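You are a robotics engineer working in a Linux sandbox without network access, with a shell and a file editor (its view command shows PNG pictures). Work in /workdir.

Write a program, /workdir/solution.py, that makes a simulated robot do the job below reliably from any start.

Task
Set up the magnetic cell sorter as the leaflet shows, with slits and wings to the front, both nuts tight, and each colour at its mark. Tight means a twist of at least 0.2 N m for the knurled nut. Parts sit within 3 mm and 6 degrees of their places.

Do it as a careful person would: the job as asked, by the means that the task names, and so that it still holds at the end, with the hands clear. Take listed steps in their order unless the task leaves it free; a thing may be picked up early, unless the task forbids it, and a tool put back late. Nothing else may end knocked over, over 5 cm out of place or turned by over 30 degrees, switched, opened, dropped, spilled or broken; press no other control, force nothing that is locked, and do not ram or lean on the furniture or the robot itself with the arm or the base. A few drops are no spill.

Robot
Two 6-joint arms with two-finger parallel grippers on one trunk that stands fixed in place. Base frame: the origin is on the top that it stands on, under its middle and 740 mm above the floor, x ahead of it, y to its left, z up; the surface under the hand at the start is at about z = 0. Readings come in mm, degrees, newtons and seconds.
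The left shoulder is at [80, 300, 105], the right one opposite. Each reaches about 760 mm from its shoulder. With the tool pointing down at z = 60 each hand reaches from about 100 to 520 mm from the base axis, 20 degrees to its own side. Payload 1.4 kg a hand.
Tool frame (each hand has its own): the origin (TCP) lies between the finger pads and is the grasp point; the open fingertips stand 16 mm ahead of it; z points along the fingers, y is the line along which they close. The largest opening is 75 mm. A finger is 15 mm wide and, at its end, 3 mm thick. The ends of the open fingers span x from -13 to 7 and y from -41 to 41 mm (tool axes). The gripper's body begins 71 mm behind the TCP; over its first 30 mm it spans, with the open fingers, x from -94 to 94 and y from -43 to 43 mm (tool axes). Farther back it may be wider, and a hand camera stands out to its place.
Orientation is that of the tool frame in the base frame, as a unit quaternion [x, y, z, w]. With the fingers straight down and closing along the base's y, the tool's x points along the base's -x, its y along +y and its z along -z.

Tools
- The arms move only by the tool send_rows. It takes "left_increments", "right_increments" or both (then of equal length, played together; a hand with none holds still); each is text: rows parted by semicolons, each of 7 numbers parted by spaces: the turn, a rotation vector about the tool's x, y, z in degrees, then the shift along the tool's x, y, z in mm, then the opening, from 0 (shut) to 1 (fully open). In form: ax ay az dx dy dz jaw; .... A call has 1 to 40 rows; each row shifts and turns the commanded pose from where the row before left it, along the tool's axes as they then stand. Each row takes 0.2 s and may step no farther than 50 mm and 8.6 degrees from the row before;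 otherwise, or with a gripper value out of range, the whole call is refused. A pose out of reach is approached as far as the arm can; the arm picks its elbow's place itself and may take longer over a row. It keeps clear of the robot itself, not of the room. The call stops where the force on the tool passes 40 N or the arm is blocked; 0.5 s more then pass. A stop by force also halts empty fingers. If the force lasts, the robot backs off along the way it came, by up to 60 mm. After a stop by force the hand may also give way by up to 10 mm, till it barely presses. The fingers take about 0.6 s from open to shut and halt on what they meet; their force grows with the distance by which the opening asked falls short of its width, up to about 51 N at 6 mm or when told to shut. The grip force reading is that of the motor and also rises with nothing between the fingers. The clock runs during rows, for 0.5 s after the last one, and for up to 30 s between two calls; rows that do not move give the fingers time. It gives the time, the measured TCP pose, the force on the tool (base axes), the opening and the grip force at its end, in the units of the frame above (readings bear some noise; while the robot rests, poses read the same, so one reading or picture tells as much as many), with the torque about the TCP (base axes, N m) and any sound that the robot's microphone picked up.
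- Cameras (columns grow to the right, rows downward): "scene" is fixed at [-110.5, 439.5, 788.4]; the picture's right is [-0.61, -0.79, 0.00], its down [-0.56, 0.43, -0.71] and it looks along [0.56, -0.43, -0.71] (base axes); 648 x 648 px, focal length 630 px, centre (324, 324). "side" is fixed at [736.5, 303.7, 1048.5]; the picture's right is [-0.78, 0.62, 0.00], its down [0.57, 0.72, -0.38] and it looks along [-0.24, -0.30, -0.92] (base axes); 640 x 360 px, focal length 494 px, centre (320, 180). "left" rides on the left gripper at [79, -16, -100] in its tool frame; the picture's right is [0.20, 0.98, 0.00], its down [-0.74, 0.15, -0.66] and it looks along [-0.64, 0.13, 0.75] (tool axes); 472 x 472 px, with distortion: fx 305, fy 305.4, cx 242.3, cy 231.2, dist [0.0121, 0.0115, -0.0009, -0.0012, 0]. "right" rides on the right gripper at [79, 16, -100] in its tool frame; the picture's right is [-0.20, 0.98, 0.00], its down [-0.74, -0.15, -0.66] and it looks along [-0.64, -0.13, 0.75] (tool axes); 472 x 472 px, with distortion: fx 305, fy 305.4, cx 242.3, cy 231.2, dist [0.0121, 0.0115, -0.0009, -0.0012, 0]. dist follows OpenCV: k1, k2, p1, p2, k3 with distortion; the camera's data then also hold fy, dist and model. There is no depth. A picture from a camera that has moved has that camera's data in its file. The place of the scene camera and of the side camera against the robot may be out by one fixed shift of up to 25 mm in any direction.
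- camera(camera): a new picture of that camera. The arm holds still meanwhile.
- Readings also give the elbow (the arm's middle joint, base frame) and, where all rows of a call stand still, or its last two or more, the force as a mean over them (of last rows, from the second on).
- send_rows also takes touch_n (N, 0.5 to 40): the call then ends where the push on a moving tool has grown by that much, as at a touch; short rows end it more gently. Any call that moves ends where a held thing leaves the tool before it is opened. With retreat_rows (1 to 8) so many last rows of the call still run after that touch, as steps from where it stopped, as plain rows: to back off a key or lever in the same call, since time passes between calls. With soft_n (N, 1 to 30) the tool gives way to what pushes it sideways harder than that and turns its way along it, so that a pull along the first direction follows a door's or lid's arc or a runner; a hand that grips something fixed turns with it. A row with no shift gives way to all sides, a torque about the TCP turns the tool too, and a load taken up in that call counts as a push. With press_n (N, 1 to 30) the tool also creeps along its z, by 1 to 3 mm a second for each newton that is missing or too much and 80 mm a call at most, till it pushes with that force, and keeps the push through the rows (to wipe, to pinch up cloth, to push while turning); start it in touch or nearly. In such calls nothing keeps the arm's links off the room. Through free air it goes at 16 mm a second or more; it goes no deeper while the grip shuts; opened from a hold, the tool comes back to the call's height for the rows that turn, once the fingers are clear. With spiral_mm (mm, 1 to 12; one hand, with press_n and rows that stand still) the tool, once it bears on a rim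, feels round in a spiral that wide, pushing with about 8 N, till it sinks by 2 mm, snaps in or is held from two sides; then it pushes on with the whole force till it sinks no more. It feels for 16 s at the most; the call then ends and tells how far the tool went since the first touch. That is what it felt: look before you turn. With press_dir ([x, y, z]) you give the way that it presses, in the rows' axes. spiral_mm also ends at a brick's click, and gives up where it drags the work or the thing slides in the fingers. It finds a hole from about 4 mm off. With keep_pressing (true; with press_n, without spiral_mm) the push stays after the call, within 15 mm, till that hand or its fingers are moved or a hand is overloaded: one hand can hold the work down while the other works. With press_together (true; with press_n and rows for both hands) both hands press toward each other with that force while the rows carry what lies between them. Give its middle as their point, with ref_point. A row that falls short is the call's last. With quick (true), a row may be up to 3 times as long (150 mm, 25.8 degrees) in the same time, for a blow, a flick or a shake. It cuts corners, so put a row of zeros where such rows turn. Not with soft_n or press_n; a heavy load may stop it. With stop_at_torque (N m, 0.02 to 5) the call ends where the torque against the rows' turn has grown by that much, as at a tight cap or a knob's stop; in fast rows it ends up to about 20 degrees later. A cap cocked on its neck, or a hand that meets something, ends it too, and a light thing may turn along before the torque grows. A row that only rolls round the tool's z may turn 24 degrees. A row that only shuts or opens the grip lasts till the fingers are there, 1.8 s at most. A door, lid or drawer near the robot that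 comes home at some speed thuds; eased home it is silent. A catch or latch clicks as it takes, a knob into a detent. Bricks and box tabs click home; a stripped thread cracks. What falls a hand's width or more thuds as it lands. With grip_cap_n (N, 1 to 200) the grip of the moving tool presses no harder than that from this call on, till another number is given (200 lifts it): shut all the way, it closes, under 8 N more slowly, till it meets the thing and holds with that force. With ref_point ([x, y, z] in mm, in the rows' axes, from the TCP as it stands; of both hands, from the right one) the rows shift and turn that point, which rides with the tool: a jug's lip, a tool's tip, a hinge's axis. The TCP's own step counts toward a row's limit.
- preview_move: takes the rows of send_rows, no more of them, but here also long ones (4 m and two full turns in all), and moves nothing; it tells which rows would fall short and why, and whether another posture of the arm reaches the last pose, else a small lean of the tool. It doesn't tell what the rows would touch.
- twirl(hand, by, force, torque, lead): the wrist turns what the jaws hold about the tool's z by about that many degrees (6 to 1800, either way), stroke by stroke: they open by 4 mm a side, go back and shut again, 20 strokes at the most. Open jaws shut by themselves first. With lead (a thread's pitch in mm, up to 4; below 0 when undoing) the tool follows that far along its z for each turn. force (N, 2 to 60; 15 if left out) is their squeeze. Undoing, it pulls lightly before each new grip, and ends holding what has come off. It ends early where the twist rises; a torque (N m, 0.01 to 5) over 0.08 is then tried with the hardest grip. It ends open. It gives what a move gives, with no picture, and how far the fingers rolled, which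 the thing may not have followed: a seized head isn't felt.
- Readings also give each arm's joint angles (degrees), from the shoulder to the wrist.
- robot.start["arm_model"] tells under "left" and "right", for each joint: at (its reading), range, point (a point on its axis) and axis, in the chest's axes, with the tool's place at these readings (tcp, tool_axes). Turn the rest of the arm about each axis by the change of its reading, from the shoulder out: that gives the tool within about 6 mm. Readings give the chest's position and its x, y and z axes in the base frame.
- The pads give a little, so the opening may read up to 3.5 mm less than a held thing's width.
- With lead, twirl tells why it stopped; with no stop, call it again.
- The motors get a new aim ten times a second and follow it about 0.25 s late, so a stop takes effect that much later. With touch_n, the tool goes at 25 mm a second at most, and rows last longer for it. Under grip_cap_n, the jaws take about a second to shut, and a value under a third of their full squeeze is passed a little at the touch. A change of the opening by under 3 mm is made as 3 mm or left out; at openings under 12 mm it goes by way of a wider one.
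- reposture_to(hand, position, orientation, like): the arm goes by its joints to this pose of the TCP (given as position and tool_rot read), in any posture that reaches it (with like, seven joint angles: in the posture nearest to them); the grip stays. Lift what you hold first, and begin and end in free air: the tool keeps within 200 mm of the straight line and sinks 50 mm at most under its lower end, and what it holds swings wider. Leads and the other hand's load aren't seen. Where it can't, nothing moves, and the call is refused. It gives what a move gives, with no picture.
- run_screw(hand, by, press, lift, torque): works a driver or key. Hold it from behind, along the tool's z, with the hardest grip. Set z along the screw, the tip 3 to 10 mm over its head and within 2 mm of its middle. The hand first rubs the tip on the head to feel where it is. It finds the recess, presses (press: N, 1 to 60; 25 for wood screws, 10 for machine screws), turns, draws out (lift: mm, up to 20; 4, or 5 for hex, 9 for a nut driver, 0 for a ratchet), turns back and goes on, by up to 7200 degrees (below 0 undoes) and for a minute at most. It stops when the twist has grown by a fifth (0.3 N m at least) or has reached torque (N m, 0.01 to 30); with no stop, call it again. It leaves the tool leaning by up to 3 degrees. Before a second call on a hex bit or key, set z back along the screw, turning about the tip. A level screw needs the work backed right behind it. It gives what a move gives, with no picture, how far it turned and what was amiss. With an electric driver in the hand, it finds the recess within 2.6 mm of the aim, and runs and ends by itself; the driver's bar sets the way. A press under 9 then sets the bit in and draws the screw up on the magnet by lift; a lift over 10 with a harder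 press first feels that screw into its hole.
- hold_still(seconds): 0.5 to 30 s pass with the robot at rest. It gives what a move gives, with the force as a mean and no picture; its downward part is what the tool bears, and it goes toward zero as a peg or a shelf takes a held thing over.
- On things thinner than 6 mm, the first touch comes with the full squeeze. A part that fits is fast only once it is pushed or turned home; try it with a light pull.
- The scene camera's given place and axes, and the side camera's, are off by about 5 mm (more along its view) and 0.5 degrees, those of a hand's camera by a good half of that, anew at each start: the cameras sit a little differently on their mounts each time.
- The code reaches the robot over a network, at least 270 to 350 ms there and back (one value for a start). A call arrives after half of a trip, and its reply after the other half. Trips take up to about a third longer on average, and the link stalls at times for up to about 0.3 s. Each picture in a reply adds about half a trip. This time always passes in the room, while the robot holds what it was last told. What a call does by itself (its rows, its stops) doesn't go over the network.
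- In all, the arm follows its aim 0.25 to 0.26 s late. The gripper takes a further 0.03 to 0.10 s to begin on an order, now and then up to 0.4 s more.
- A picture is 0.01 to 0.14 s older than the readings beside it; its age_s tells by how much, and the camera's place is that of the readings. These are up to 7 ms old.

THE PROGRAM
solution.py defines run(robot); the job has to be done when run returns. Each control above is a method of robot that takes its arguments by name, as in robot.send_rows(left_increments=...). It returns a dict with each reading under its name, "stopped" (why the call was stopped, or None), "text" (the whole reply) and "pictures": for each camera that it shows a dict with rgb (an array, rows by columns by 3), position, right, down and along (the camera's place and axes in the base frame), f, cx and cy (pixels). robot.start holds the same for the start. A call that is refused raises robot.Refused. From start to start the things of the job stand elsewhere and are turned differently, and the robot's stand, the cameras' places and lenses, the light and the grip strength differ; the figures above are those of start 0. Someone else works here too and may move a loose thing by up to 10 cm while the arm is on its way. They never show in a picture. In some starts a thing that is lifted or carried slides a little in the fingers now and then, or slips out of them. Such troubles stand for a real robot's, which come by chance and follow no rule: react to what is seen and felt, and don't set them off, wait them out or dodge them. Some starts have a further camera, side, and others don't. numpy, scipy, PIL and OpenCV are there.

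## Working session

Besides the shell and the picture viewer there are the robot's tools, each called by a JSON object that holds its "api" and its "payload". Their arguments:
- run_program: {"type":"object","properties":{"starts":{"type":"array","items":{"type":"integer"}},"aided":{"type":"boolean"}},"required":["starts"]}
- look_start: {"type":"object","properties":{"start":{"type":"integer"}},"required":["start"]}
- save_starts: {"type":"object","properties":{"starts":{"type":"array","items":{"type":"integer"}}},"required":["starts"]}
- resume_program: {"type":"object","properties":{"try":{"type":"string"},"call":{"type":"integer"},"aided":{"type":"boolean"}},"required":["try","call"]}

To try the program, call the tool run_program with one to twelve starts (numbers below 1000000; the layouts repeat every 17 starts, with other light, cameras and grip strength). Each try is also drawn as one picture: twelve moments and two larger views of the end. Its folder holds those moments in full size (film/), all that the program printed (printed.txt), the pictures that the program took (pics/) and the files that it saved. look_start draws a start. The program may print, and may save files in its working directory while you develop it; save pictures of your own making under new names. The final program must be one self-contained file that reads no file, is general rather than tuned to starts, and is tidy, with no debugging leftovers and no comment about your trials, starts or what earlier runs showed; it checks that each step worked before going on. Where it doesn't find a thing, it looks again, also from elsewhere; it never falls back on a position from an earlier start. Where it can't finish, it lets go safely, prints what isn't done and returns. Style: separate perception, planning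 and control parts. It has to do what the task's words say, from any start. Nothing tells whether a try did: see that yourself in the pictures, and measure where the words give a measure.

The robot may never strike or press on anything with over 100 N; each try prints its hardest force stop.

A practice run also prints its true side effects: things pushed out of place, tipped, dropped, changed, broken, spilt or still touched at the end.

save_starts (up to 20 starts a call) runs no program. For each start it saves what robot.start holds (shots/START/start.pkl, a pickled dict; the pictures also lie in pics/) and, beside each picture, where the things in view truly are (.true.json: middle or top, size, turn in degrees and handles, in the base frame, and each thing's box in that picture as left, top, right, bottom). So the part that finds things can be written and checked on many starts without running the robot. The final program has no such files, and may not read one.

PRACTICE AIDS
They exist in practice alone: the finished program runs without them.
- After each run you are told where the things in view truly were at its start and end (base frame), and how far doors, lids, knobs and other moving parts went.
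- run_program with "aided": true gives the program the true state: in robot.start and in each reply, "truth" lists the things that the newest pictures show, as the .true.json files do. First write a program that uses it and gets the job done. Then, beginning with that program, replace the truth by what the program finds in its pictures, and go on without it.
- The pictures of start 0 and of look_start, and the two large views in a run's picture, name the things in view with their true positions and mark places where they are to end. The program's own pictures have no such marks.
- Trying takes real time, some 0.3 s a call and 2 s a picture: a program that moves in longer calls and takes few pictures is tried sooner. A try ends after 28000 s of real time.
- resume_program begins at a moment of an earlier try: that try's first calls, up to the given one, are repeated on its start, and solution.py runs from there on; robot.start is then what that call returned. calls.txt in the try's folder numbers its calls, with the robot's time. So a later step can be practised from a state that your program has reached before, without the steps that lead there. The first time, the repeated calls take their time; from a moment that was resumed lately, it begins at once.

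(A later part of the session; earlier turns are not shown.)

```bash
cd /workdir; cat src/d_picture.py src/e_world.py
```

```text
# ---------------------------------------------------- perception: pictures

HUES = {"red": (-12, 10), "orange": (11, 31), "yellow": (33, 58), "brass": (33, 52),
        "green": (95, 165), "blue": (200, 238), "purple": (248, 290)}


class Picture:
    """An undistorted, white-balanced picture with the camera's stated pose."""

    GREY = 150.0

    def __init__(self, name, data):
        self.name = name
        self.f = np.array([data["f"], data.get("fy", data["f"])], float)
        self.c = np.array([data["cx"], data["cy"]], float) - 0.5
        axes = np.stack([data["right"], data["down"], data["along"]], 1)
        self.stated = pose(Rot.from_matrix(axes).as_matrix(), data["position"])
        rgb = np.asarray(data["rgb"], np.float32)
        self.size = np.array(rgb.shape[1::-1])
        if data.get("dist") is not None:
            K = np.array([[self.f[0], 0, self.c[0]], [0, self.f[1], self.c[1]], [0, 0, 1]])
            maps = cv2.initUndistortRectifyMap(K, np.asarray(data["dist"], float), None, K,
                                               rgb.shape[1::-1], cv2.CV_32FC1)
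            rgb = cv2.remap(rgb, *maps, cv2.INTER_CUBIC, borderMode=cv2.BORDER_REPLICATE)
        self.rgb = rgb
        self._hsv = self._slopes = None

    def project(self, X):
        """Pixels of points given in the camera's frame."""
        return self.c + self.f * X[..., :2] / np.maximum(X[..., 2:], 1e-3)

    def rays(self, uv):
        n = (np.asarray(uv, float) - self.c) / self.f
        return np.concatenate([n, np.ones_like(n[..., :1])], -1)

    def sees(self, X, border=5):
        uv = self.project(X)
        return (X[..., 2] > 20) & (uv >= border).all(-1) & (uv <= self.size - 1 - border).all(-1)

    def sample(self, uv, image=None):
        """Colours at an array (rows, columns, 2) of pixels."""
        uv = np.asarray(uv, np.float32)
        return cv2.remap(self.rgb if image is None else image, uv[..., 0], uv[..., 1], cv2.INTER_LINEAR,
                         borderMode=cv2.BORDER_REPLICATE)

    def table_colour(self, T):
        """The colour of the bare table top, or None where too little of it shows."""
        grid = np.mgrid[60:800:8, -280:260:8, 0:1].reshape(3, -1).T
        X = apply(inv(T), grid)
        X = X[self.sees(X)]
        if len(X) < 60:
            return None
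        rgb = self.sample(self.project(X)[None])[0]
        top = rgb.max(1)
        rgb = rgb[(top > 75) & (top < 240) & (rgb.min(1) > 0.62 * top)]
        return np.median(rgb, 0) if len(rgb) > 40 else None

    def balance(self, grey):
        self.rgb = (self.rgb * (self.GREY / grey)).astype(np.float32)
        self._hsv = self._slopes = None

    def mask(self, colour, least=0.3):
        if self._hsv is None:
            self._hsv = cv2.cvtColor(cv2.GaussianBlur(np.maximum(self.rgb, 0), (0, 0), 0.6), cv2.COLOR_RGB2HSV)
        hue, sat, val = np.moveaxis(self._hsv, -1, 0)
        lo, hi = HUES[colour]
        return ((hue - lo) % 360 < hi - lo) & (sat > least) & (sat * val > 16)

    def blobs(self, colour, least=0.3, area=6):
        """Pixel lists of the connected patches of a colour."""
        n, labels, stats, _ = cv2.connectedComponentsWithStats(self.mask(colour, least).astype(np.uint8))
        found = []
        for k in np.flatnonzero(stats[1:, 4] >= area) + 1:
            x, y, w, h = stats[k, :4]
            found.append(np.argwhere(labels[y:y + h, x:x + w] == k)[:, ::-1] + (x, y))
        return found

    def normals(self, X, along, out):
        """Pixels and outward picture normals of outline points given in the camera's frame."""
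        uv = self.project(X)
        t = self.project(X + 0.5 * along) - uv
        t /= np.linalg.norm(t, axis=1, keepdims=True) + 1e-9
        n = np.stack([t[:, 1], -t[:, 0]], 1)
        return uv, n * np.where(((self.project(X + 0.5 * out) - uv) * n).sum(1) < 0, -1, 1)[:, None]

    def agreement(self, uv, n, tone, shifts):
        """How well the expected colour steps show at the outline points, for each shift of them all."""
        if self._slopes is None:
            smooth = cv2.GaussianBlur(self.rgb, (0, 0), 1.0)
            self._slopes = [cv2.Sobel(smooth, -1, dx, 1 - dx, scale=-0.25) for dx in (1, 0)]
        at = uv[:, None] + shifts[None]
        drop = sum(self.sample(at, self._slopes[k]) * n[:, k, None, None] for k in (0, 1))
        strength = np.where(tone.any(1)[:, None], (drop * tone[:, None]).sum(-1), np.abs(drop.mean(-1)))
        return strength / (np.abs(strength) + 14.0)

    def edges(self, uv, n, tone, reach):
        """Offset along each normal of the best matching edge, a weight from 0 to 1, and which side is lighter."""
        s = np.arange(-reach - 2, reach + 2.01, 0.5)
        line = uv[:, None] + s[None, :, None] * n[:, None]
        t = np.stack([-n[:, 1], n[:, 0]], 1)[:, None]
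        rgb = sum(self.sample(line + k * t) for k in (-1.0, 0.0, 1.0)) / 3
        drop = sum(w * (rgb[:, 4 - k:len(s) - 4 - k] - rgb[:, 4 + k:len(s) - 4 + k])
                   for k, w in ((1, 0.35), (2, 0.45), (3, 0.2)))
        strength = np.where(tone.any(1)[:, None], (drop * tone[:, None]).sum(-1), np.abs(drop).mean(-1))
        s, inner = s[4:-4], strength[:, 1:-1]
        peak = (inner >= strength[:, :-2]) & (inner > strength[:, 2:]) & (inner > 0)
        score = np.where(peak, np.sqrt(np.abs(inner)) * np.exp(-0.5 * (s[1:-1] / (0.8 * reach)) ** 2), 0)
        k, i = score.argmax(1) + 1, np.arange(len(uv))
        a, b, c = strength[i, k - 1], strength[i, k], strength[i, k + 1]
        offset = s[k] + 0.25 * np.clip((a - c) / np.minimum(a - 2 * b + c, -1e-6), -1, 1)
        weight = np.where(score.max(1) > 0, np.clip((b - 3.0) / 9.0, 0, 1), 0)
        return offset, weight, np.tanh(drop[i, k].mean(-1) / 30.0)


# ----------------------------------------------- perception: the world model

class Belief:
    """A joint Gaussian over small corrections to everything that is estimated."""

    SIZE = 260

    def __init__(self):
        self.P = np.zeros((self.SIZE, self.SIZE))
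        self.owners, self.used = [], 0

    def add(self, owner, size):
        block = slice(self.used, self.used + size)
        self.owners.append((owner, block))
        self.used += size
        return block

    def zeros(self):
        return np.zeros((6, self.SIZE))

    def reset(self, block, sigma):
        self.P[block] = self.P[:, block] = 0
        self.widen(block, sigma)

    def widen(self, block, sigma):
        sigma = np.asarray(sigma, float)
        self.P[block, block] += np.diag(sigma ** 2) if sigma.ndim == 1 else sigma

    def replace(self, block, J):
        """The block's error becomes J times the present errors."""
        self.P[block] = J @ self.P
        self.P[:, block] = self.P @ J.T

    def update(self, measure, H, g):
        """Take in the likelihood exp(g'y - y'Hy/2), where measure() gives y and its Jacobian."""
        done = np.zeros(self.SIZE)
        for _ in range(4):
            y, J = measure()
            PJ = self.P @ J.T
            K = PJ @ np.linalg.inv(np.eye(len(H)) + H @ J @ PJ)
            step = K @ (g - H @ (y - J @ done)) - done
            for owner, block in self.owners:
                owner.correct(step[block])
            done += step
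            if np.abs(step).max() < 0.3:
                break
        self.P -= K @ H @ PJ.T
        self.P = (self.P + self.P.T) / 2


class FixedCamera:
    SIGMA = (14, 14, 14, 0.6, 0.6, 0.6)

    def __init__(self, belief, stated):
        self.belief, self.T, self.block = belief, stated, belief.add(self, 6)
        self.forget()

    def forget(self):
        self.belief.reset(self.block, self.SIGMA)

    def correct(self, step):
        self.T = self.T @ twist(step)

    def camera(self):
        J = self.belief.zeros()
        J[:, self.block] = adjoint(self.T)
        return self.T, J


class ArmModel:
    """Where an arm truly is: its readings plus the errors of its foot, its joints and its camera mount.

    Each joint has five error terms: offset, gain, give under weight, play, and a part that fades with posture.
    """

    MIDDLE = np.array([20.0, 20.0, 85.0, 60.0, 90.0, 0.0])
    USUAL = np.array([[0, 0.3, -1.0, 0.7, -0.2, 0], [0, 0.27, -0.12, 0, -0.1, 0], [0, 0.05, 0.27, 0.38, 0.6, 0],
                      [-0.11, -0.05, -0.02, -0.02, -0.04, -0.03], [0, 0, 0, 0, 0, 0]], float)
    SPREAD = np.array([[0.6, 0.8, 1.2, 1.8, 1.3, 2.4], [0.1, 0.3, 0.3, 0.4, 0.3, 0.1], [0, 0.1, 0.15, 0.3, 0.4, 0.2],
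                       [0.04, 0.03, 0.02, 0.03, 0.04, 0.04], [0.04, 0.04, 0.05, 0.07, 0.07, 0.07]], float)
    USUAL_FOOT, FOOT = (3.0, 0.0, -2.0, 0.0, -1.0, 0.0), (7, 3, 2.5, 0.25, 0.35, 0.3)
    MOUNT = (1.5, 1.5, 3.6, 0.25, 0.2, 0.2)
    PLAY = 0.13

    def __init__(self, belief, hand, reading, camera):
        self.belief, self.hand, self.kin = belief, hand, Kinematics(hand)
        root = pose(p=self.kin.root)
        self.foot, self.terms = root @ twist(self.USUAL_FOOT) @ inv(root), self.USUAL.copy()
        self.stated_mount = inv(reading) @ camera
        self.mount = self.stated_mount
        self.q, self.side = self.kin.inverse(reading)[0], np.zeros(6)
        self.width, self.load = 75.0, 0.0
        self.block = belief.add(self, 42)
        self.fading = slice(self.block.stop - 6, self.block.stop)
        self.forget()

    def forget(self):
        self.belief.reset(self.block, np.concatenate([self.FOOT, self.MOUNT, self.SPREAD.ravel()]))

    def correct(self, step):
        root = pose(p=self.kin.root)
        self.foot = self.foot @ root @ twist(step[:6]) @ inv(root)
        self.mount = self.mount @ twist(step[6:12])
        self.terms += step[12:].reshape(5, 6)

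    def side_after(self, path):
        """On which side of its play each joint stands after going through these joint angles."""
        side, q = self.side, self.q
        for to in path:
            side, q = np.clip(side + (to - q) / self.PLAY, -1, 1), to
        return side

    def moved(self, q, side):
        keep = np.exp(-np.linalg.norm(q - self.q) / 25.0)
        self.terms[4] *= keep
        self.belief.P[self.fading] *= keep
        self.belief.P[:, self.fading] *= keep
        self.belief.widen(self.fading, self.SPREAD[4] * np.sqrt(1 - keep ** 2))
        self.q, self.side = q, side

    def factors(self, q, side):
        return np.array([np.ones(6), (q - self.MIDDLE) / 57.3, self.kin.gravity(q, self.load), side, np.ones(6)])

    def error(self, q, side):
        return (self.terms * self.factors(q, side)).sum(0)

    def true_joints(self):
        return self.q + self.error(self.q, self.side)

    def reading_for(self, q):
        """What the joints read when they truly stand at q."""
        return q - self.error(q - self.terms[0], self.side)

    def pose(self):
        return self.foot @ self.kin.forward(self.true_joints())

    def root(self):
        """Where the arm's upright axis stands on the table."""
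        return planar(apply(self.foot, self.kin.root))

    def frame(self):
        """The tool's true pose, and how it moves (in the base frame) with each error."""
        factors = self.factors(self.q, self.side)
        at, along, T = self.kin.axes(self.q + (self.terms * factors).sum(0))
        screws = adjoint(self.foot) @ np.vstack([np.radians(np.cross(at, along)).T, along.T])
        J = self.belief.zeros()
        J[:, self.block] = np.hstack([adjoint(self.foot @ pose(p=self.kin.root)), np.zeros((6, 6))]
                                     + [screws * f for f in factors])
        return self.foot @ T, J

    def camera(self):
        T, J = self.frame()
        J[:, self.block.start + 6:self.block.start + 12] = adjoint(T @ self.mount)
        return T @ self.mount, J


class Thing:
    """A rigid thing whose pose is given in the frame of its parent: the table (None), a thing or an arm."""

    def __init__(self, belief, kind, shape, colour=None):
        self.belief, self.kind, self.shape, self.colour = belief, kind, shape, colour
        self.name = f"{colour} {kind}" if kind in ("tube", "strainer") else kind
        self.parent = self.local = None
        self.seated, self.misses = False, 0
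        self.block = belief.add(self, 6)

    @property
    def known(self):
        return self.local is not None

    @property
    def small(self):
        return self.kind in ("tube", "strainer", "nut", "column")

    @property
    def held(self):
        return isinstance(self.parent, ArmModel) or (self.parent is not None and self.parent.held)

    def correct(self, step):
        if self.known and step.any():
            self.local = self.local @ twist(step)

    def pose(self):
        return self.local if self.parent is None else self.parent.pose() @ self.local

    def frame(self):
        T, J = (np.eye(4), self.belief.zeros()) if self.parent is None else self.parent.frame()
        T = T @ self.local
        J[:, self.block] = adjoint(T)
        return T, J

    def put(self, parent, local, sigma):
        """Start afresh from a pose; sigma is given along the parent's axes."""
        self.parent, self.local = parent, np.array(local, float)
        self.belief.reset(self.block, np.zeros(6))
        self.loosen(sigma)

    def loosen(self, sigma):
        turn = adjoint(pose(self.local[:3, :3].T))
        self.belief.widen(self.block, turn @ np.diag(np.square(sigma, dtype=float)) @ turn.T)

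    def hand_to(self, parent):
        """Keep the pose, but from now on move with another parent."""
        T, J = self.frame()
        P, JP = (np.eye(4), self.belief.zeros()) if parent is None else parent.frame()
        self.belief.replace(self.block, adjoint(inv(T)) @ (J - JP))
        self.parent, self.local = parent, inv(P) @ T


def relative(frame, of):
    """The pose of one frame in another, with the Jacobian along its own axes."""
    (C, JC), (T, JT) = frame(), of()
    return inv(C) @ T, adjoint(inv(T)) @ (JT - JC)


class Fit:
    """A shape's outline matched to the edges of a picture, from a pose A (camera frame) with covariance S."""

    NOISE, NUISANCE = 0.45, np.array([0.15, 0.15, 0.2, 0.35])

    def __init__(self, picture, shape, A, S, shown):
        self.picture, self.shape, self.A, self.shown = picture, shape, A, shown
        self.S = S + np.diag([1e-4] * 6)
        self.start, self.weight = A, np.zeros(0)
        self.quality = self.count = self.share = self.surprise = 0.0
        if self.choose_points():
            doubt = self.doubt(self.S)
            if doubt > 1.3:
                doubt = self.search()
            for reach in [r for r in (9.0, 6.0, 4.0) if r < 3.5 * doubt] + [3.0, 2.0, 2.0]:
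                if reach > 2.0 and not self.choose_points():
                    break
                self.refine(reach)

    def choose_points(self):
        points = self.shape.outline(inv(self.A)[:3, 3])
        self.points = points[self.shown(self.A, points[:, :3])]
        self.share = len(self.points) / max(len(points), 1)
        if len(self.points) < 8:
            self.quality = self.count = 0.0
            return False
        self.linearise()
        return True

    def linearise(self):
        R, P = self.A[:3, :3], self.points
        X = apply(self.A, P[:, :3])
        self.uv, self.n = self.picture.normals(X, P[:, 3:6] @ R.T, P[:, 6:9] @ R.T)
        self.J = self.slopes(X, P[:, :3], self.n)
        self.weight = P[:, 12] * np.clip(Shape.STEP * self.picture.f[0] / X[:, 2] / 3.0, 0.3, 1.3)

    def slopes(self, X, P, n):
        """Pixels moved along n for each small motion of the shape."""
        nf = n * self.picture.f
        g = np.column_stack([nf / X[:, 2:], -(nf * X[:, :2]).sum(1) / X[:, 2] ** 2]) @ self.A[:3, :3]
        return np.hstack([g, np.radians(np.cross(P, g))])

    def doubt(self, S):
        return float(np.sqrt(np.percentile(((self.J @ S) * self.J).sum(1), 85)))

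    def search(self):
        """Slide the outline over the picture to where it agrees best; gives the doubt that is left, in pixels."""
        middle = np.tile(self.points[:, :3].mean(0), (2, 1))
        J = self.slopes(apply(self.A, middle), middle, np.eye(2))
        spread = J @ self.S @ J.T + 0.5 * np.eye(2)
        radius = min(3.2 * np.sqrt(np.linalg.eigvalsh(spread)[1]), 40.0)
        steps = np.arange(-16, 17) * max(1.0, radius / 16)
        shifts = np.stack(np.meshgrid(steps, steps), -1).reshape(-1, 2)
        far = ((shifts @ np.linalg.inv(spread)) * shifts).sum(1)
        shifts, far = shifts[far < 11], far[far < 11]
        some = slice(None, None, len(self.uv) // 110 + 1)
        score = self.weight[some] @ self.picture.agreement(self.uv[some], self.n[some], self.points[some, 9:12], shifts)
        gain = self.S @ J.T @ np.linalg.inv(spread)
        self.A = self.A @ twist(gain @ shifts[(score / self.weight[some].sum() - 0.004 * far).argmax()])
        return self.doubt(self.S - gain @ J @ self.S)

    def refine(self, reach):
        self.linearise()
        offset, clear, lighter = self.picture.edges(self.uv, self.n, self.points[:, 9:12], reach)
        J = np.column_stack([self.J, self.n, np.ones(len(offset)), lighter])
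        prior = np.zeros((10, 10))
        prior[:6, :6], prior[6:, 6:] = np.linalg.inv(self.S), np.diag(self.NUISANCE ** -2)
        away = np.concatenate([untwist(inv(self.start) @ self.A), np.zeros(4)])
        x = np.zeros(10)
        for scale in (0.6, 0.35, 0.25):
            w = self.weight * clear / (1 + ((offset - J @ x) / (scale * reach)) ** 2) ** 1.5 / self.NOISE ** 2
            H, g = J.T @ (J * w[:, None]), J.T @ (w * offset)
            x = np.linalg.solve(H + prior, g - prior @ away)
        self.A = self.A @ twist(x[:6])
        self.residual, self.used = offset - J @ x, w
        self.count = self.weight @ (clear * (np.abs(self.residual) < 1.0))
        self.quality = self.count / self.weight.sum()
        self.surprise = float((away + x)[:6] @ prior[:6, :6] @ (away + x)[:6])
        spare = H[:6, 6:] @ np.linalg.inv((H + prior)[6:, 6:])
        self.H = H[:6, :6] - spare @ H[6:, :6]
        self.g = g[:6] - spare @ g[6:] - self.H @ x[:6]

    def verdict(self, small):
        """True where the shape is there, False where it should show but does not, else None."""
        if self.quality > 0.55 and self.count > (7 if small else 25) and self.surprise < 22:
            return True
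        if self.share > 0.5 and self.weight.sum() > (9 if small else 40) and (self.quality < 0.4 or self.surprise >= 22):
            return False
        return None

    def score(self):
        """Matched outline less unmatched outline."""
        return self.count * (2 - 1 / self.quality) if self.quality else -np.inf

    def likelihood(self):
        """Information and gradient about the fitted pose, allowing for flaws in the shape."""
        middle, radius = self.shape.ball()
        flaws = np.diag(np.square([0.12] * 3 + [min(0.4, 12.0 / radius)] * 3))
        depth = (middle - inv(self.A)[:3, 3]) * min(0.02, 0.5 / radius)
        flaws[:3, :3] += np.outer(depth, depth)
        soften = np.linalg.inv(np.eye(6) + self.H @ flaws)
        H = soften @ self.H
        return (H + H.T) / 2, soften @ self.g


class View:
    """A picture, and how the arms stood when it was taken."""

    def __init__(self, picture, stance):
        self.picture, self.name, self.stance, self.T = picture, picture.name, stance, picture.stated


class World:
    """The estimate of the arms, the cameras and the things on the table."""

    def __init__(self, start):
        self.belief = belief = Belief()
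        pictures = {name: Picture(name, data) for name, data in start["pictures"].items()}
        self.arms = {hand: ArmModel(belief, hand, read_pose(start, hand), pictures[hand].stated) for hand in HANDS}
        self.cameras = {name: self.arms.get(name) or FixedCamera(belief, p.stated) for name, p in pictures.items()}
        self.greys = {}
        self.stand, self.rack = Thing(belief, "stand", stand_shape()), Thing(belief, "rack", rack_shape())
        self.bar = Thing(belief, "bar", bar_shape())
        self.nuts = [Thing(belief, "nut", nut_shape()) for _ in range(2)]
        self.tubes = [Thing(belief, "tube", tube_shape(c), c) for c in COLOURS]
        self.columns = [Thing(belief, "column", column_shape()) for _ in range(4)]
        self.strainers = [Thing(belief, "strainer", strainer_shape(c), c) for c in COLOURS]
        self.tube_holder = Thing(belief, "tube holder", holder_shape(-18.7, 18.7, 29.1))
        self.column_holder = Thing(belief, "column holder", holder_shape(-14.6, 21.3, 49.2))
        self.spare_holder = Thing(belief, "spare holder", holder_shape(-19.0, 19.0, 16.0, True))
        self.leaflet = Thing(belief, "leaflet", leaflet_shape())
        self.things = [self.stand, self.bar, self.rack, self.column_holder, self.tube_holder, self.spare_holder,
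                       *self.tubes, *self.strainers, *self.nuts, *self.columns, self.leaflet]
        self.ground = np.zeros((0, 3))
        self.table = np.array([(x, y, 0.0) for x in (40, 80) for y in (-280, 280)])
        for arm in self.arms.values():
            self.claim(arm.kin.spheres(arm.q)[0], 58.0)
            self.claim([arm.kin.root], 115.0)

    def claim(self, points, margin):
        """Count the room round these points as part of the work place."""
        ring = margin * axis_rot(2, np.arange(0, 360, 30))[:, :, 0]
        ground = np.vstack([self.ground, (np.asarray(points)[:, None] + ring).reshape(-1, 3)])
        self.ground = ground[ConvexHull(ground[:, :2]).vertices]

    def inland(self, points):
        """How far points lie inside what is known to be table."""
        edge = ConvexHull(self.table[:, :2]).equations
        return -(points[..., :2] @ edge[:, :2].T + edge[:, 2]).max(-1)

    def known(self):
        return [t for t in self.things if t.known]

    def view(self, name, data):
        picture = Picture(name, data)
        if name in self.arms:
            arm = self.arms[name]
            arm.moved(arm.kin.inverse(picture.stated @ inv(arm.stated_mount))[0], arm.side)
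        view = View(picture, self.stance())
        view.T = self.cameras[name].camera()[0]
        grey = picture.table_colour(view.T)
        if grey is not None:
            self.greys[name] = grey
        picture.balance(self.greys.get(name, np.full(3, Picture.GREY)))
        return view

    def stance(self):
        return {hand: (arm.q, arm.side, arm.width, arm.load) for hand, arm in self.arms.items()}

    def assume(self, stance):
        for hand, (q, side, width, load) in stance.items():
            arm = self.arms[hand]
            arm.moved(q, side)
            arm.width, arm.load = width, load

    def recall(self, view):
        """Put the arms' models back to how they stood for a view."""
        self.assume(view.stance)
        view.T = self.cameras[view.name].camera()[0]

    def screens(self, view):
        """Everything that can hide something in a view: (thing, shape, pose in the camera's frame)."""
        back = inv(view.T)
        found = [(t, t.shape, back @ t.pose()) for t in self.known()]
        for hand, arm in self.arms.items():
            found.append((arm, gripper_shape(round(arm.width)), back @ arm.pose()))
            if hand != view.name:
                found.append((arm, limb_shape(arm.kin, arm.true_joints()), back @ arm.foot))
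        return [(owner, shape, inv(A), apply(A, shape.ball()[0]), shape.ball()[1]) for owner, shape, A in found]

    @staticmethod
    def clear(picture, screens, X, but=None):
        """Which points (camera frame) lie in the picture with nothing in front of them."""
        ok = picture.sees(X)
        rays, depth = unit(X), np.linalg.norm(X, axis=1)
        for owner, shape, back, middle, radius in screens:
            along = rays @ middle
            near = ok & (middle @ middle - along ** 2 < (radius + 3) ** 2) & (along - radius < depth)
            if owner is not but and near.any():
                ok[near] = ~shape.hides(back[:3, 3], apply(back, X[near]), 1.0)
        return ok

    def shown(self, view, thing, screens):
        return lambda A, P: (self.clear(view.picture, screens, apply(A, P), thing)
                             & ~thing.shape.hides(inv(A)[:3, 3], P, -0.4))

    def fit(self, view, thing, screens, guess=None, sigma=None):
        """Match a thing where it is believed to be, or else at a guessed pose in the base frame."""
        camera = self.cameras[view.name].camera
        A, J = relative(camera, thing.frame if guess is None else lambda: (guess, self.belief.zeros()))
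        S = 2.0 * J @ self.belief.P @ J.T
        if guess is not None:
            turn = adjoint(pose(guess[:3, :3].T))
            S[:2] = S[:, :2] = 0
            S += turn @ np.diag(np.square(sigma, dtype=float)) @ turn.T
        return Fit(view.picture, thing.shape, A, S, self.shown(view, thing, screens))

    def plausible(self, view, thing, fit):
        """Whether a match that was found without the belief's help agrees with it."""
        A, J = relative(self.cameras[view.name].camera, thing.frame)
        H, y = fit.likelihood()[0], untwist(inv(fit.A) @ A)
        return y @ np.linalg.solve(np.eye(6) + 2.0 * H @ J @ self.belief.P @ J.T, H @ y) < 25

    def accept(self, view, thing, fit):
        camera = self.cameras[view.name].camera

        def measure():
            A, J = relative(camera, thing.frame)
            return untwist(inv(fit.A) @ A), J

        self.belief.update(measure, *fit.likelihood())
        view.T = camera()[0]

    def sight_fingers(self, view):
        """The open fingers tell how the hand's camera sits on its mount."""
        arm = self.arms.get(view.name)
        if arm is not None and arm.width > 74:
            A, J = relative(arm.camera, arm.frame)
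            fit = Fit(view.picture, gripper_shape(75), A, 2.0 * J @ self.belief.P @ J.T,
                      lambda A, P: view.picture.sees(apply(A, P)))
            if fit.quality > 0.6:
                self.accept(view, arm, fit)

    def observe(self, view, things):
        """Take in what a view shows of these things; gives for each True (seen), False (not there) or None."""
        self.recall(view)
        verdict, screens = {}, None
        for thing in things:
            if thing.known:
                screens = screens or self.screens(view)
                fit = self.fit(view, thing, screens)
                verdict[thing] = fit.verdict(thing.small)
                if verdict[thing]:
                    before = view.T
                    self.accept(view, thing, fit)
                    screens = screens if np.abs(untwist(inv(before) @ view.T)).max() < 0.3 else None
        return verdict
```

```bash
cd /workdir; cat src/f_find.py src/g_room.py
```

```text
# ------------------------------------------------ perception: finding things

def resting(shift, turn):
    """The doubt about a thing that lies flat on its support."""
    return (shift, shift, 0.1, 0.05, 0.05, turn)


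class Finder:
    """Finds things anywhere on the table, from views whose cameras are roughly known."""

    REGION = np.array([[-120.0, -760.0], [1000.0, 560.0]])
    MIDDLE = {"tube": 55.5, "strainer": 18.0, "nut": 10.0}
    TUBE_FOOT, COLUMN_FOOT = 4.0, 5.0
    PRINTS = {"red": ((135, 209), (0, 116), (-134, 27), (1, 218), (-133, 118), (134, 115), (0, 34)),
              "purple": ((135, 48), (-133, 151), (1, 61))}

    def __init__(self, world):
        self.world = world

    @staticmethod
    def on_level(view, uv, z):
        """Where the rays of pixels meet a level plane; far away for those that do not."""
        d = view.picture.rays(uv) @ view.T[:3, :3].T
        return view.T[:3, 3] + d * (z - view.T[2, 3]) / np.minimum(d[..., 2:], -1e-3)

    def patches(self, view, colour, z, least, most):
        """Middles of the patches of a colour that would measure least to most mm across at a height."""
        found = []
        for blob in view.picture.blobs(colour, 0.25, 5):
            uv = (blob.min(0) + blob.max(0)) / 2
            p = self.on_level(view, uv, z)
            size = np.ptp(blob, axis=0).max() * apply(inv(view.T), p)[2] / view.picture.f[0]
            if least < size < most and self.inside(p):
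                found.append(p)
        return found

    def inside(self, p):
        return bool((p[:2] > self.REGION[0]).all() and (p[:2] < self.REGION[1]).all())

    # -- large things, each from one view

    def beam_guesses(self, view, thing):
        colour, length, top = ("red", 158.0, RACK_TOP) if thing.kind == "rack" else ("purple", 224.0, BAR_TOP)
        for blob in view.picture.blobs(colour, 0.25, 80):
            points = self.on_level(view, blob[::len(blob) // 1500 + 1], 0.7 * top)[:, :2]
            (x, y), (a, b), yaw = cv2.minAreaRect(points.astype(np.float32))
            a, b, yaw = (a, b, yaw) if a > b else (b, a, yaw + 90)
            if 0.5 * length < a < 1.2 * length + 50 and 22 < b < 110 and self.inside(np.array([x, y])):
                for along in (0,) if a > length - 8 else (-(length - a) / 2, (length - a) / 2):
                    for turn in (0, 180) if thing.kind == "bar" else (0,):
                        yield flat_pose(x, y, yaw) @ flat_pose(along, 0, turn), thing.shape

    def stand_guesses(self, view):
        """The four marks lie in a row; they also tell the order of the colours."""
        marks = [(c, p) for c in COLOURS for p in self.patches(view, c, BASE_TOP, 9, 36)]
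        for first, a in marks:
            for last, b in marks:
                if first != last and abs(np.linalg.norm(b - a) - 3 * PITCH) < 18:
                    between = [[c for c, p in marks if np.linalg.norm(p - a - (b - a) * k / 3) < 8] for k in (1, 2)]
                    if all(between) and len({first, last, between[0][0], between[1][0]}) == 4:
                        row = flat_pose(*(a + b)[:2] / 2, np.degrees(np.arctan2(*(b - a)[1::-1])))
                        yield row @ pose(p=(0, 40.8, 0)), stand_shape((first, between[0][0], between[1][0], last))

    def large(self, view, thing, screens):
        """The best match for the stand, the rack or the bar anywhere in a view, or None."""
        best, own = None, thing.shape
        for guess, thing.shape in list(self.stand_guesses(view) if thing.kind == "stand" else self.beam_guesses(view, thing)):
            fit = self.world.fit(view, thing, screens, guess, resting(5, 3))
            if fit.quality > 0.62 and fit.count > 30 and (best is None or fit.score() > best.score()):
                best = fit
        thing.shape = own
        return best

    # -- other things, from several views

    def judge(self, thing, guess, sigma, views, most=6):
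        """Refine a guessed pose over the nearest views; gives the mean quality, the pose and the fits."""
        turn = adjoint(pose(guess[:3, :3].T))
        S, fits = turn @ np.diag(np.square(sigma, dtype=float)) @ turn.T, []
        middle = apply(guess, thing.shape.ball()[0])
        for view in sorted(views, key=lambda v: np.linalg.norm(v.T[:3, 3] - middle) / v.picture.f[0]):
            A = inv(view.T) @ guess
            if len(fits) < most and view.picture.sees(apply(A, thing.shape.ball()[0]), -40):
                fit = Fit(view.picture, thing.shape, A, S + np.diag([0.5] * 3 + [0] * 3),
                          self.world.shown(view, thing, view.screens))
                if fit.share > 0.45:
                    fits.append(fit)
                    if fit.quality > 0.5:
                        guess = view.T @ fit.A
                        S = S @ np.linalg.inv(np.eye(6) + 0.3 * fit.likelihood()[0] @ S)
        return (sum(f.quality for f in fits) / (len(fits) + 0.3)), guess, fits

    def spots(self, views, colour, z, size):
        """Places at a height where the views agree on a small patch of a colour, best first."""
        seen = [[p for p in self.patches(v, colour, z, 0.35 * size, 1.7 * size)
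                 if self.world.clear(v.picture, v.screens, apply(inv(v.T), p[None]))[0]] for v in views]
        ranked = []
        for p in [p for some in seen for p in some]:
            near = [min(some, key=lambda s: np.linalg.norm(s - p)) if some else None for some in seen]
            agree = [q is not None and np.linalg.norm(q - p) < 9 for q in near]
            against = sum(self.world.clear(v.picture, v.screens, apply(inv(v.T), p[None]))[0]
                          for v, yes in zip(views, agree) if not yes)
            ranked.append((sum(agree) - 0.5 * against, np.mean([q for q, yes in zip(near, agree) if yes], 0)))
        best = []
        for score, p in sorted(ranked, key=lambda r: -r[0]):
            if score > 0 and all(np.linalg.norm(p - q) > 14 for q in best):
                best.append(p)
        return best

    def postures(self, thing, views, foot=0.0, lying=True):
        """(quality, pose) for the places where a small coloured thing may stand or lie, best first."""
        colour, middle = thing.colour or "brass", self.MIDDLE[thing.kind]
        radius = thing.shape.drums[0][4]
        found = []
        for p in self.spots(views, colour, foot + middle, 27)[:5]:
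            quality, T, _ = self.judge(thing, pose(p=(p[0], p[1], foot)), resting(3, 0.1), views)
            found.append((quality, T))
        if lying:
            for p in self.spots(views, colour, radius, 27)[:5]:
                tries = [flat_pose(p[0], p[1], yaw, radius) @ pose(axis_rot(1, 90)) @ pose(p=(0, 0, -middle))
                         for yaw in range(0, 360, 30)]
                T = max((self.judge(thing, T, (3, 3, 0.2, 0.3, 0.3, 12), views, 2)[:2] for T in tries), key=lambda r: r[0])[1]
                quality, T, _ = self.judge(thing, T, (2, 2, 0.3, 1, 1, 6), views)
                found.append((quality - (0.15 if thing.kind == "nut" else 0.03), T))
        return sorted(found, key=lambda r: -r[0])

    def slab_guesses(self, thing, views, count=4):
        """Poses where the views, laid onto the height of a holder's top, show a light oblong of its size."""
        cell, (lo, hi) = 4.0, (thing.shape.corners.min(0), thing.shape.corners.max(0))
        grid = np.stack(np.meshgrid(*[np.arange(a, b, cell) for a, b in self.REGION.T], [hi[2]], indexing="ij"), -1)[:, :, 0]
        total, shown = np.zeros((2,) + grid.shape[:2], np.float32), np.full(grid.shape[:2], 1.0, np.float32)
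        for view in views:
            X = apply(inv(view.T), grid)
            ok = self.world.clear(view.picture, view.screens, X[::3, ::3].reshape(-1, 3)).reshape(X[::3, ::3].shape[:2])
            ok = cv2.erode(np.kron(ok, np.ones((3, 3), np.uint8))[:len(X), :X.shape[1]], np.ones((5, 5)))
            light = cv2.GaussianBlur(view.picture.sample(view.picture.project(X).clip(-9, 9999)).min(-1), (0, 0), 0.7)
            slope = np.array(np.gradient(light))
            total += ok * slope / (np.hypot(*slope) + 8.0)
            shown += ok
        slope, rim = total / shown, thing.shape.points[thing.shape.points[:, 11] > 0]
        found, half = [], int(hi[0] / cell) + 4
        for yaw in range(0, 180, 3):
            R = axis_rot(2, yaw)
            at = ((rim[:, :3] - (lo + hi) / 2) @ R.T / cell).round().astype(int) + half
            kernels = np.zeros((2, 2 * half + 1, 2 * half + 1), np.float32)
            for k in (0, 1):
                np.add.at(kernels[k], (at[:, 0], at[:, 1]), -(rim[:, 6:9] @ R.T)[:, k])
            score = sum(cv2.filter2D(slope[k], -1, kernels[k]) for k in (0, 1))
            for _ in range(3):
                i, j = np.unravel_index(score.argmax(), score.shape)
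                found.append((score[i, j], flat_pose(*grid[i, j, :2], yaw)))
                score[max(i - 8, 0):i + 9, max(j - 8, 0):j + 9] = 0
        best = []
        for _, T in sorted(found, key=lambda r: -r[0]):
            if len(best) < count and all(np.linalg.norm(T[:3, 3] - B[:3, 3]) > 25 for B in best):
                best.append(T)
        return [T @ pose(p=-(lo + hi) / 2 * (1, 1, 0)) for T in best]

    def leaflet_guesses(self, views, count=4):
        """Poses that lay the leaflet's red and purple drawings onto patches of these colours."""
        marks = {colour: np.array([on_leaflet(*at) for at in places]) for colour, places in self.PRINTS.items()}
        turns, guesses = axis_rot(2, np.arange(0, 360, 6)), []
        for colour, points in marks.items():
            for point in points[:3]:
                for p in self.spots(views, colour, point[2], 40)[:4]:
                    guesses.append(pose(turns, (p - turns @ point) * (1, 1, 0)))
        if not guesses:
            return []
        guesses, score = np.concatenate(guesses), 0
        for view in views:
            A = inv(view.T) @ guesses
            facing = inv(A)[:, 1, 3] < 0.58 * inv(A)[:, 2, 3] - 50
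            for colour, points in marks.items():
                apart = cv2.distanceTransform((~view.picture.mask(colour, 0.2)).astype(np.uint8), cv2.DIST_L2, 3)
                X = carry(A, points)
                miss = view.picture.sample(view.picture.project(X).clip(-9, 9999), apart) * X[..., 2] / view.picture.f[0]
                score = score + (view.picture.sees(X) * facing[:, None] * (np.exp(-(miss / 12) ** 2) - 0.3)).sum(1)
        return guesses[np.argsort(-score)[:count]]

    # -- the whole table

    def settle(self, views):
        for view in views:
            self.world.recall(view)
            view.screens = self.world.screens(view)

    def track_large(self, view):
        """Find or follow the stand, the bar and the rack, and with them correct the view's camera."""
        world, seen = self.world, False
        for thing in (world.stand, world.bar, world.rack):
            if world.observe(view, [thing]).get(thing):
                seen = True
                continue
            fit = self.large(view, thing, world.screens(view))
            if fit is None:
                continue
            if not thing.known:
                T = view.T @ fit.A
                thing.shape = fit.shape
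                thing.put(None, flat_pose(*T[:2, 3], yaw_of(T)), resting(60, 20))
            if world.plausible(view, thing, fit):
                world.accept(view, thing, fit)
                seen = True
        return seen

    def find_small(self, things, views):
        """Give each of these tubes, strainers and nuts the best place that nothing else has taken."""
        offers = []
        for thing in things:
            thing.local = None
        self.settle(views)
        for key in {(t.kind, t.colour) for t in things}:
            alike = [t for t in things if (t.kind, t.colour) == key]
            foot = self.TUBE_FOOT if key[0] == "tube" else 0.0
            offers += [(quality, T, alike) for quality, T in self.postures(alike[0], views, foot)]
        for quality, T, alike in sorted(offers, key=lambda offer: -offer[0]):
            thing = next((t for t in alike if not t.known), None)
            if thing is not None and quality > 0.5:
                middle = apply(T, (0, 0, self.MIDDLE[thing.kind]))
                if all(t.shape.distance(apply(inv(t.pose()), middle)) > 3 for t in self.world.known()
                       if t.small or thing.kind != "tube"):
                    thing.put(None, T, resting(2, 0.1) if T[2, 2] > 0.7 else (2, 2, 0.5, 2, 2, 5))

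    def find_fixture(self, thing, guesses, views, sigma, least=0.6):
        rough = [self.judge(thing, T, sigma, views, 3)[:2] for T in guesses]
        fine = [self.judge(thing, T, resting(2, 1), views, 8) for _, T in sorted(rough, key=lambda r: -r[0])[:4]]
        quality, T, _ = max(fine, key=lambda r: r[0], default=(0, None, None))
        if quality > least:
            thing.put(None, T, resting(2, 1))
            self.settle(views)

    def slot(self, index, foot):
        return pose(p=(slot_x(index, HOLDER_PITCH), 0, foot))

    def find_columns(self, views):
        """The columns stand off the middle of their holder, which tells its front."""
        holder, columns = self.world.column_holder, self.world.columns
        self.find_fixture(holder, self.slab_guesses(holder, views), views, resting(3, 2))
        if holder.known:
            ways = (holder.local, holder.local @ flat_pose(0, 2 * holder.shape.ball()[0][1], 180))
            merit = [sum(self.judge(columns[0], T @ self.slot(i, self.COLUMN_FOOT), resting(0.7, 0.1), views, 8)[0]
                         for i in range(4)) for T in ways]
            holder.put(None, ways[np.argmax(merit)], resting(2, 1))
            for i, column in enumerate(columns):
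                column.put(holder, self.slot(i, self.COLUMN_FOOT), (0.3, 0.3, 0.1, 0.4, 0.4, 1.5))

    def find_tubes(self, views):
        """Find the holder, by its tubes if they show well, and tell which colour stands in which hole."""
        holder, tubes = self.world.tube_holder, self.world.tubes
        at = np.array([p[:2] for t in tubes for p in self.spots(views, t.colour, self.TUBE_FOOT + self.MIDDLE["tube"], 27)[:1]])
        guesses = self.slab_guesses(holder, views)
        if len(at) == 4:
            along = np.linalg.svd(at - at.mean(0))[2][0]
            guesses.append(flat_pose(*at.mean(0), np.degrees(np.arctan2(along[1], along[0]))))
        best = (2.0, None, None)
        for guess in guesses:
            quality, T, _ = self.judge(holder, guess, resting(3, 2), views, 8)
            if quality > 0.3:
                merit = np.array([[self.colour_share(t, T @ self.slot(i, self.TUBE_FOOT), views) for i in range(4)] for t in tubes])
                rows, holes = linear_sum_assignment(-merit)
                best = max(best, (quality + merit[rows, holes].sum(), T, holes), key=lambda r: r[0])
        if best[1] is not None:
            holder.put(None, best[1], resting(2, 1))
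            for tube, hole in zip(tubes, best[2]):
                tube.put(holder, self.slot(hole, self.TUBE_FOOT), (0.3, 0.3, 0.1, 0.7, 0.7, 0.1))

    def colour_share(self, thing, T, views):
        """In what share of the views that show it the middle of a thing has its colour."""
        hits = []
        for view in views:
            X = apply(inv(view.T) @ T, [(0, 0, self.MIDDLE[thing.kind])])
            if self.world.clear(view.picture, view.screens, X, thing)[0]:
                x, y = view.picture.project(X)[0].round().astype(int)
                hits.append(view.picture.mask(thing.colour, 0.2)[y - 2:y + 3, x - 2:x + 3].any())
        return sum(hits) / (len(hits) + 0.3)

    def find_rest(self, views):
        world = self.world
        self.settle(views)
        if not world.leaflet.known:
            self.find_fixture(world.leaflet, self.leaflet_guesses(views), views, resting(7, 4), 0.45)
        if not world.column_holder.known:
            self.find_columns(views)
        if not world.tube_holder.known:
            self.find_tubes(views)
        if not world.spare_holder.known:
            self.settle(views)
            self.find_fixture(world.spare_holder, self.slab_guesses(world.spare_holder, views), views, resting(3, 2))
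        self.find_small([t for t in world.tubes + world.strainers + world.nuts if not t.known], views)

    def build(self, views):
        """Work out the cameras' errors and the places of all things from the views of a survey."""
        world = self.world
        for view in views:
            world.recall(view)
            world.sight_fingers(view)
        waiting = sorted(views, key=lambda v: v.name in HANDS)
        for _ in range(2):
            waiting = [view for view in waiting if not self.track_large(view)]
        self.find_rest(views)
        for camera in world.cameras.values():
            camera.forget()
        for thing in world.known():
            if thing.parent is None and thing.local[2, 2] > 0.7:
                thing.put(None, thing.local, resting(8, 3))
        for view in views:
            world.recall(view)
            world.sight_fingers(view)
        for things in ([world.stand, world.bar, world.rack, world.column_holder, world.tube_holder, world.spare_holder],
                       world.tubes + world.strainers + world.nuts):
            for view in views:
                world.observe(view, things)
        self.chart(views)

    def chart(self, views):
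        """The table reaches at least round the things, and between their extremes as far as it looks bare."""
        world = self.world
        self.settle(views)
        for thing in world.known():
            corners = apply(thing.pose(), thing.shape.corners)
            world.claim(corners, 5.0 if thing is world.leaflet else 90.0)
            world.table = np.vstack([world.table, corners])
        lo, hi = world.table.min(0), world.table.max(0)
        grid = np.stack(np.meshgrid(np.arange(lo[0], hi[0], 20.0), np.arange(lo[1], hi[1], 20.0), [0.0]), -1).reshape(-1, 3)
        points, votes = grid[:, None] + 25.0 * axis_rot(2, [0, 90, 180, 270])[:, :, 0], 0
        for view in views:
            X = apply(inv(view.T), points)
            rgb = view.picture.sample(view.picture.project(X).clip(-9, 9999)) / Picture.GREY
            bare = (np.abs(rgb.mean(-1) - 1.0) < 0.3) & (np.ptp(rgb, axis=-1) < 0.1)
            votes = votes + world.clear(view.picture, view.screens, X.reshape(-1, 3)).reshape(bare.shape) * np.where(bare, 1, -1)
        world.table = np.vstack([world.table, grid[(votes > 0).all(1)]])
        world.table = world.table[ConvexHull(world.table[:, :2]).vertices]
        world.claim(world.table, 5.0)


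# ------------------------------------------------------- planning: free room

@lru_cache(maxsize=None)
def hand_points(hand, width):
    """Points on the fingers, the rail and the camera's cube (tool frame), each with a radius that fills the gaps."""
    solids, fingers, rail = gripper_shape(width).solids, Shape(), Shape()
    for k in (0, 2):
        fingers.hull(solids[k][0])
    for k in (1, 3, 4):
        rail.hull(solids[k][0])
    side = 1.0 if hand == "right" else -1.0
    axes = unit([(-0.2 * side, 0.98, 0), (-0.74, -0.15 * side, -0.66), (-0.64, -0.13 * side, 0.75)])
    cube = np.mgrid[-1:2, -1:2, -1:2].reshape(3, -1).T @ (11.5 * axes) + (86, 17.5 * side, -108)
    rod = np.linspace((-10, 2 * side, -133), (76, 16 * side, -110), 7)[:, None] + [(0, -6, 5), (0, 6, 5)]
    fine, coarse = fingers.skin(7.0), np.vstack([rail.skin(14.0), cube, rod.reshape(-1, 3)])
    return np.vstack([fine, coarse]), np.repeat([0.0, 5.0], [len(fine), len(coarse)])


class Room:
    """A map of how high things stand on the table, which tells how near a posture of an arm comes to them."""

    CELL, CORNER, CELLS = 2.0, np.array([-200.0, -800.0]), (620, 720)
    LEVELS = np.array([2.0, 4.0, 8.0, 14.0, 22.0, 34.0, 46.0, 58.0, 70.0])
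    FAR, APART = 22.0, 20.0

    def __init__(self, world, without=(), reserved=()):
        self.world = world
        self.height = np.full(self.CELLS, -100.0, np.float32)
        standing = [(t.shape, t.pose()) for t in world.known() if t not in without and not t.held]
        for shape, T in [(trunk_shape(), np.eye(4)), *standing, *reserved]:
            self.paint(shape, T)
        self.fence = ConvexHull(world.ground[:, :2]).equations
        maps, grown = [self.height], 0.0
        for level in self.LEVELS:
            n = int(round((level - grown) / self.CELL))
            y, x = np.ogrid[-n:n + 1, -n:n + 1]
            maps.append(cv2.dilate(maps[-1], (x * x + y * y <= n * n + 0.6 * n).astype(np.uint8)))
            grown = level
        self.maps = np.stack(maps, -1)

    def cell(self, P):
        at = ((P[..., :2] - self.CORNER) / self.CELL + 0.5).astype(int)
        return at[..., 0].clip(0, self.CELLS[0] - 1), at[..., 1].clip(0, self.CELLS[1] - 1)

    def paint(self, shape, T):
        for corners, planes in shape.solids:
            P, normals = apply(T, corners), planes[:, :3] @ T[:3, :3].T
            (i0, j0), (i1, j1) = self.cell(P.min(0)), self.cell(P.max(0))
            xy = np.stack(np.mgrid[i0:i1 + 1, j0:j1 + 1], -1) * self.CELL + self.CORNER
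            rest = 0.5 - (xy @ normals[:, :2].T + planes[:, 3] - normals @ T[:3, 3])
            up = normals[:, 2] >= 0
            z = rest / np.where(up, normals[:, 2] + 1e-6, normals[:, 2] - 1e-6)
            top, bottom = z[..., up].min(-1), np.where(up, P[:, 2].min(), z).max(-1)
            part = self.height[i0:i1 + 1, j0:j1 + 1]
            np.maximum(part, np.where(top >= bottom, top, -100.0), out=part)

    def gaps(self, P, radii=0.0, levels=slice(0, 7)):
        """The least gap between each list of spheres and the things."""
        above = P[..., 2:] - self.maps[self.cell(P)][..., levels]
        return (np.minimum(above, np.append(0.0, self.LEVELS)[levels]).max(-1) - radii).min(-1)

    def clearance(self, hand, q, width, cargo=None, floor=0.0, alone=False):
        """The least gap, FAR at most, between the arm in each posture and anything else.

        `cargo` are points of a held thing in the tool frame; `floor` is added to gaps to the bare table;
        with `alone` the other arm is taken to make way.
        """
        arm, other = self.world.arms[hand], self.world.arms[HANDS[hand == "left"]]
        radii = arm.kin.RADII
        balls, T = arm.kin.spheres(q)
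        balls, (points, girth) = apply(arm.foot, balls), hand_points(hand, int(width))
        if cargo is not None:
            points, girth = np.vstack([points, cargo]), np.append(girth, np.full(len(cargo), 2.0))
        points = carry(arm.foot @ T, points)
        limb = balls[..., arm.kin.LIMB, :]
        gap = np.minimum(self.gaps(points, girth), self.gaps(limb, radii[arm.kin.LIMB], slice(5, None)))
        gap = np.minimum(gap, np.minimum(points[..., 2].min(-1) + floor, (limb[..., 2] - radii[arm.kin.LIMB]).min(-1)))
        beyond = (balls[..., :2] @ self.fence[:, :2].T + self.fence[:, 2]).max(-1) + radii
        gap = np.minimum(gap, self.FAR - beyond.max(-1))
        theirs = apply(other.foot, other.kin.spheres(other.true_joints())[0])[:2 if alone else None]
        gap = np.minimum(gap, self.between(balls, radii, theirs, radii[:len(theirs)]) - self.APART)
        own, front = balls[..., arm.kin.STATIC, :], arm.kin.WRIST_ON
        gap = np.minimum(gap, self.between(balls[..., front, :], radii[front], own, radii[arm.kin.STATIC]))
        if cargo is not None:
            some = points[..., -len(cargo)::len(cargo) // 25 + 1, :]
            gap = np.minimum(gap, self.between(some, np.zeros(1), theirs, radii[:len(theirs)]) - self.APART)
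            gap = np.minimum(gap, self.between(some, np.zeros(1), own, radii[arm.kin.STATIC]))
        return np.minimum(gap, self.FAR)

    @staticmethod
    def between(A, a, B, b):
        apart = np.linalg.norm(A[..., :, None, :] - B[..., None, :, :], axis=-1)
        return (apart - a[:, None] - b).min((-1, -2))


class Router:
    """Finds a way for an arm through free room, as corners of a path in joint angles."""

    LEVER = np.array([7.0, 7.0, 6.0, 4.0, 3.5, 2.5])

    def __init__(self, room, hand, width, cargo=None):
        self.room, self.hand, self.width, self.cargo = room, hand, width, cargo
        self.arm, self.rng = room.world.arms[hand], np.random.default_rng(0)

    def gap(self, q):
        return self.room.clearance(self.hand, q, self.width, self.cargo)

    def length(self, a, b):
        return np.linalg.norm((np.asarray(b) - a) * self.LEVER, axis=-1)

    def free(self, a, b):
        """Whether a straight piece keeps the wanted gap, less near the two ends of the whole way."""
        for step in (45.0, 9.0):
            q = np.linspace(a, b, int(self.length(a, b) / step) + 2)
            least = np.min([gap - 3.0 + 0.12 * self.length(end, q) for end, gap in self.ends], 0)
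            if (self.gap(q) < np.minimum(least, self.wanted)).any():
                return False
        return True

    def raised(self, q):
        """Postures with the hand higher or drawn back from where it is at q."""
        return [q + step for step in ((0, -8, 0, 0, 0, 0), (0, -16, 4, 0, 0, 0), (0, -16, 22, 0, 0, 0), (0, -30, 25, 0, 0, 0),
                                      (0, -10, 10, -15, 0, 0), (0, -28, 0, 0, 0, 0), (0, -50, 50, 10, 0, 0),
                                      (0, 5, -25, 10, 0, 0), (0, 0, -15, 0, 0, 0))]

    def find(self, start, goal):
        """The corners after the start, or None."""
        self.ends = [(q, self.gap(q)) for q in (start, goal)]
        for self.wanted in (18.0, 11.0, 5.0):
            way = self.search(start, goal)
            if way is not None:
                return way
        return None

    def search(self, start, goal):
        if self.free(start, goal):
            return [goal]
        nodes = [start, goal] + self.raised(start) + self.raised(goal) + self.raised((start + goal) / 2)
        blocked = {(0, 1)}
        for _ in range(3):
            nodes = np.array(nodes)
            usable = (self.arm.kin.room(nodes) > 3) & (self.gap(nodes) > 3)
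            cost = self.length(nodes[:, None], nodes[None]) + 60.0
            cost[2:][~usable[2:]] = cost[:, 2:][:, ~usable[2:]] = np.inf
            checked = set()
            for _ in range(150):
                for i, j in blocked:
                    cost[i, j] = cost[j, i] = np.inf
                before = dijkstra(np.where(np.isfinite(cost), cost, 0), indices=1, return_predecessors=True)[1]
                if before[0] < 0:
                    break
                way = [0]
                while way[-1] != 1:
                    way.append(before[way[-1]])
                for edge in zip(way, way[1:]):
                    if edge not in checked and not self.free(*nodes[list(edge)]):
                        blocked.add(edge)
                        break
                    checked.add(edge)
                else:
                    return list(nodes[way[1:]])
            share = self.rng.uniform(-0.1, 1.1, (25, 1))
            more = start + share * (goal - start) + self.rng.normal((0, -15, 0, 0, 0, 0), (18, 18, 22, 22, 20, 30), (25, 6))
            nodes = list(nodes) + list(more)
        return None
```

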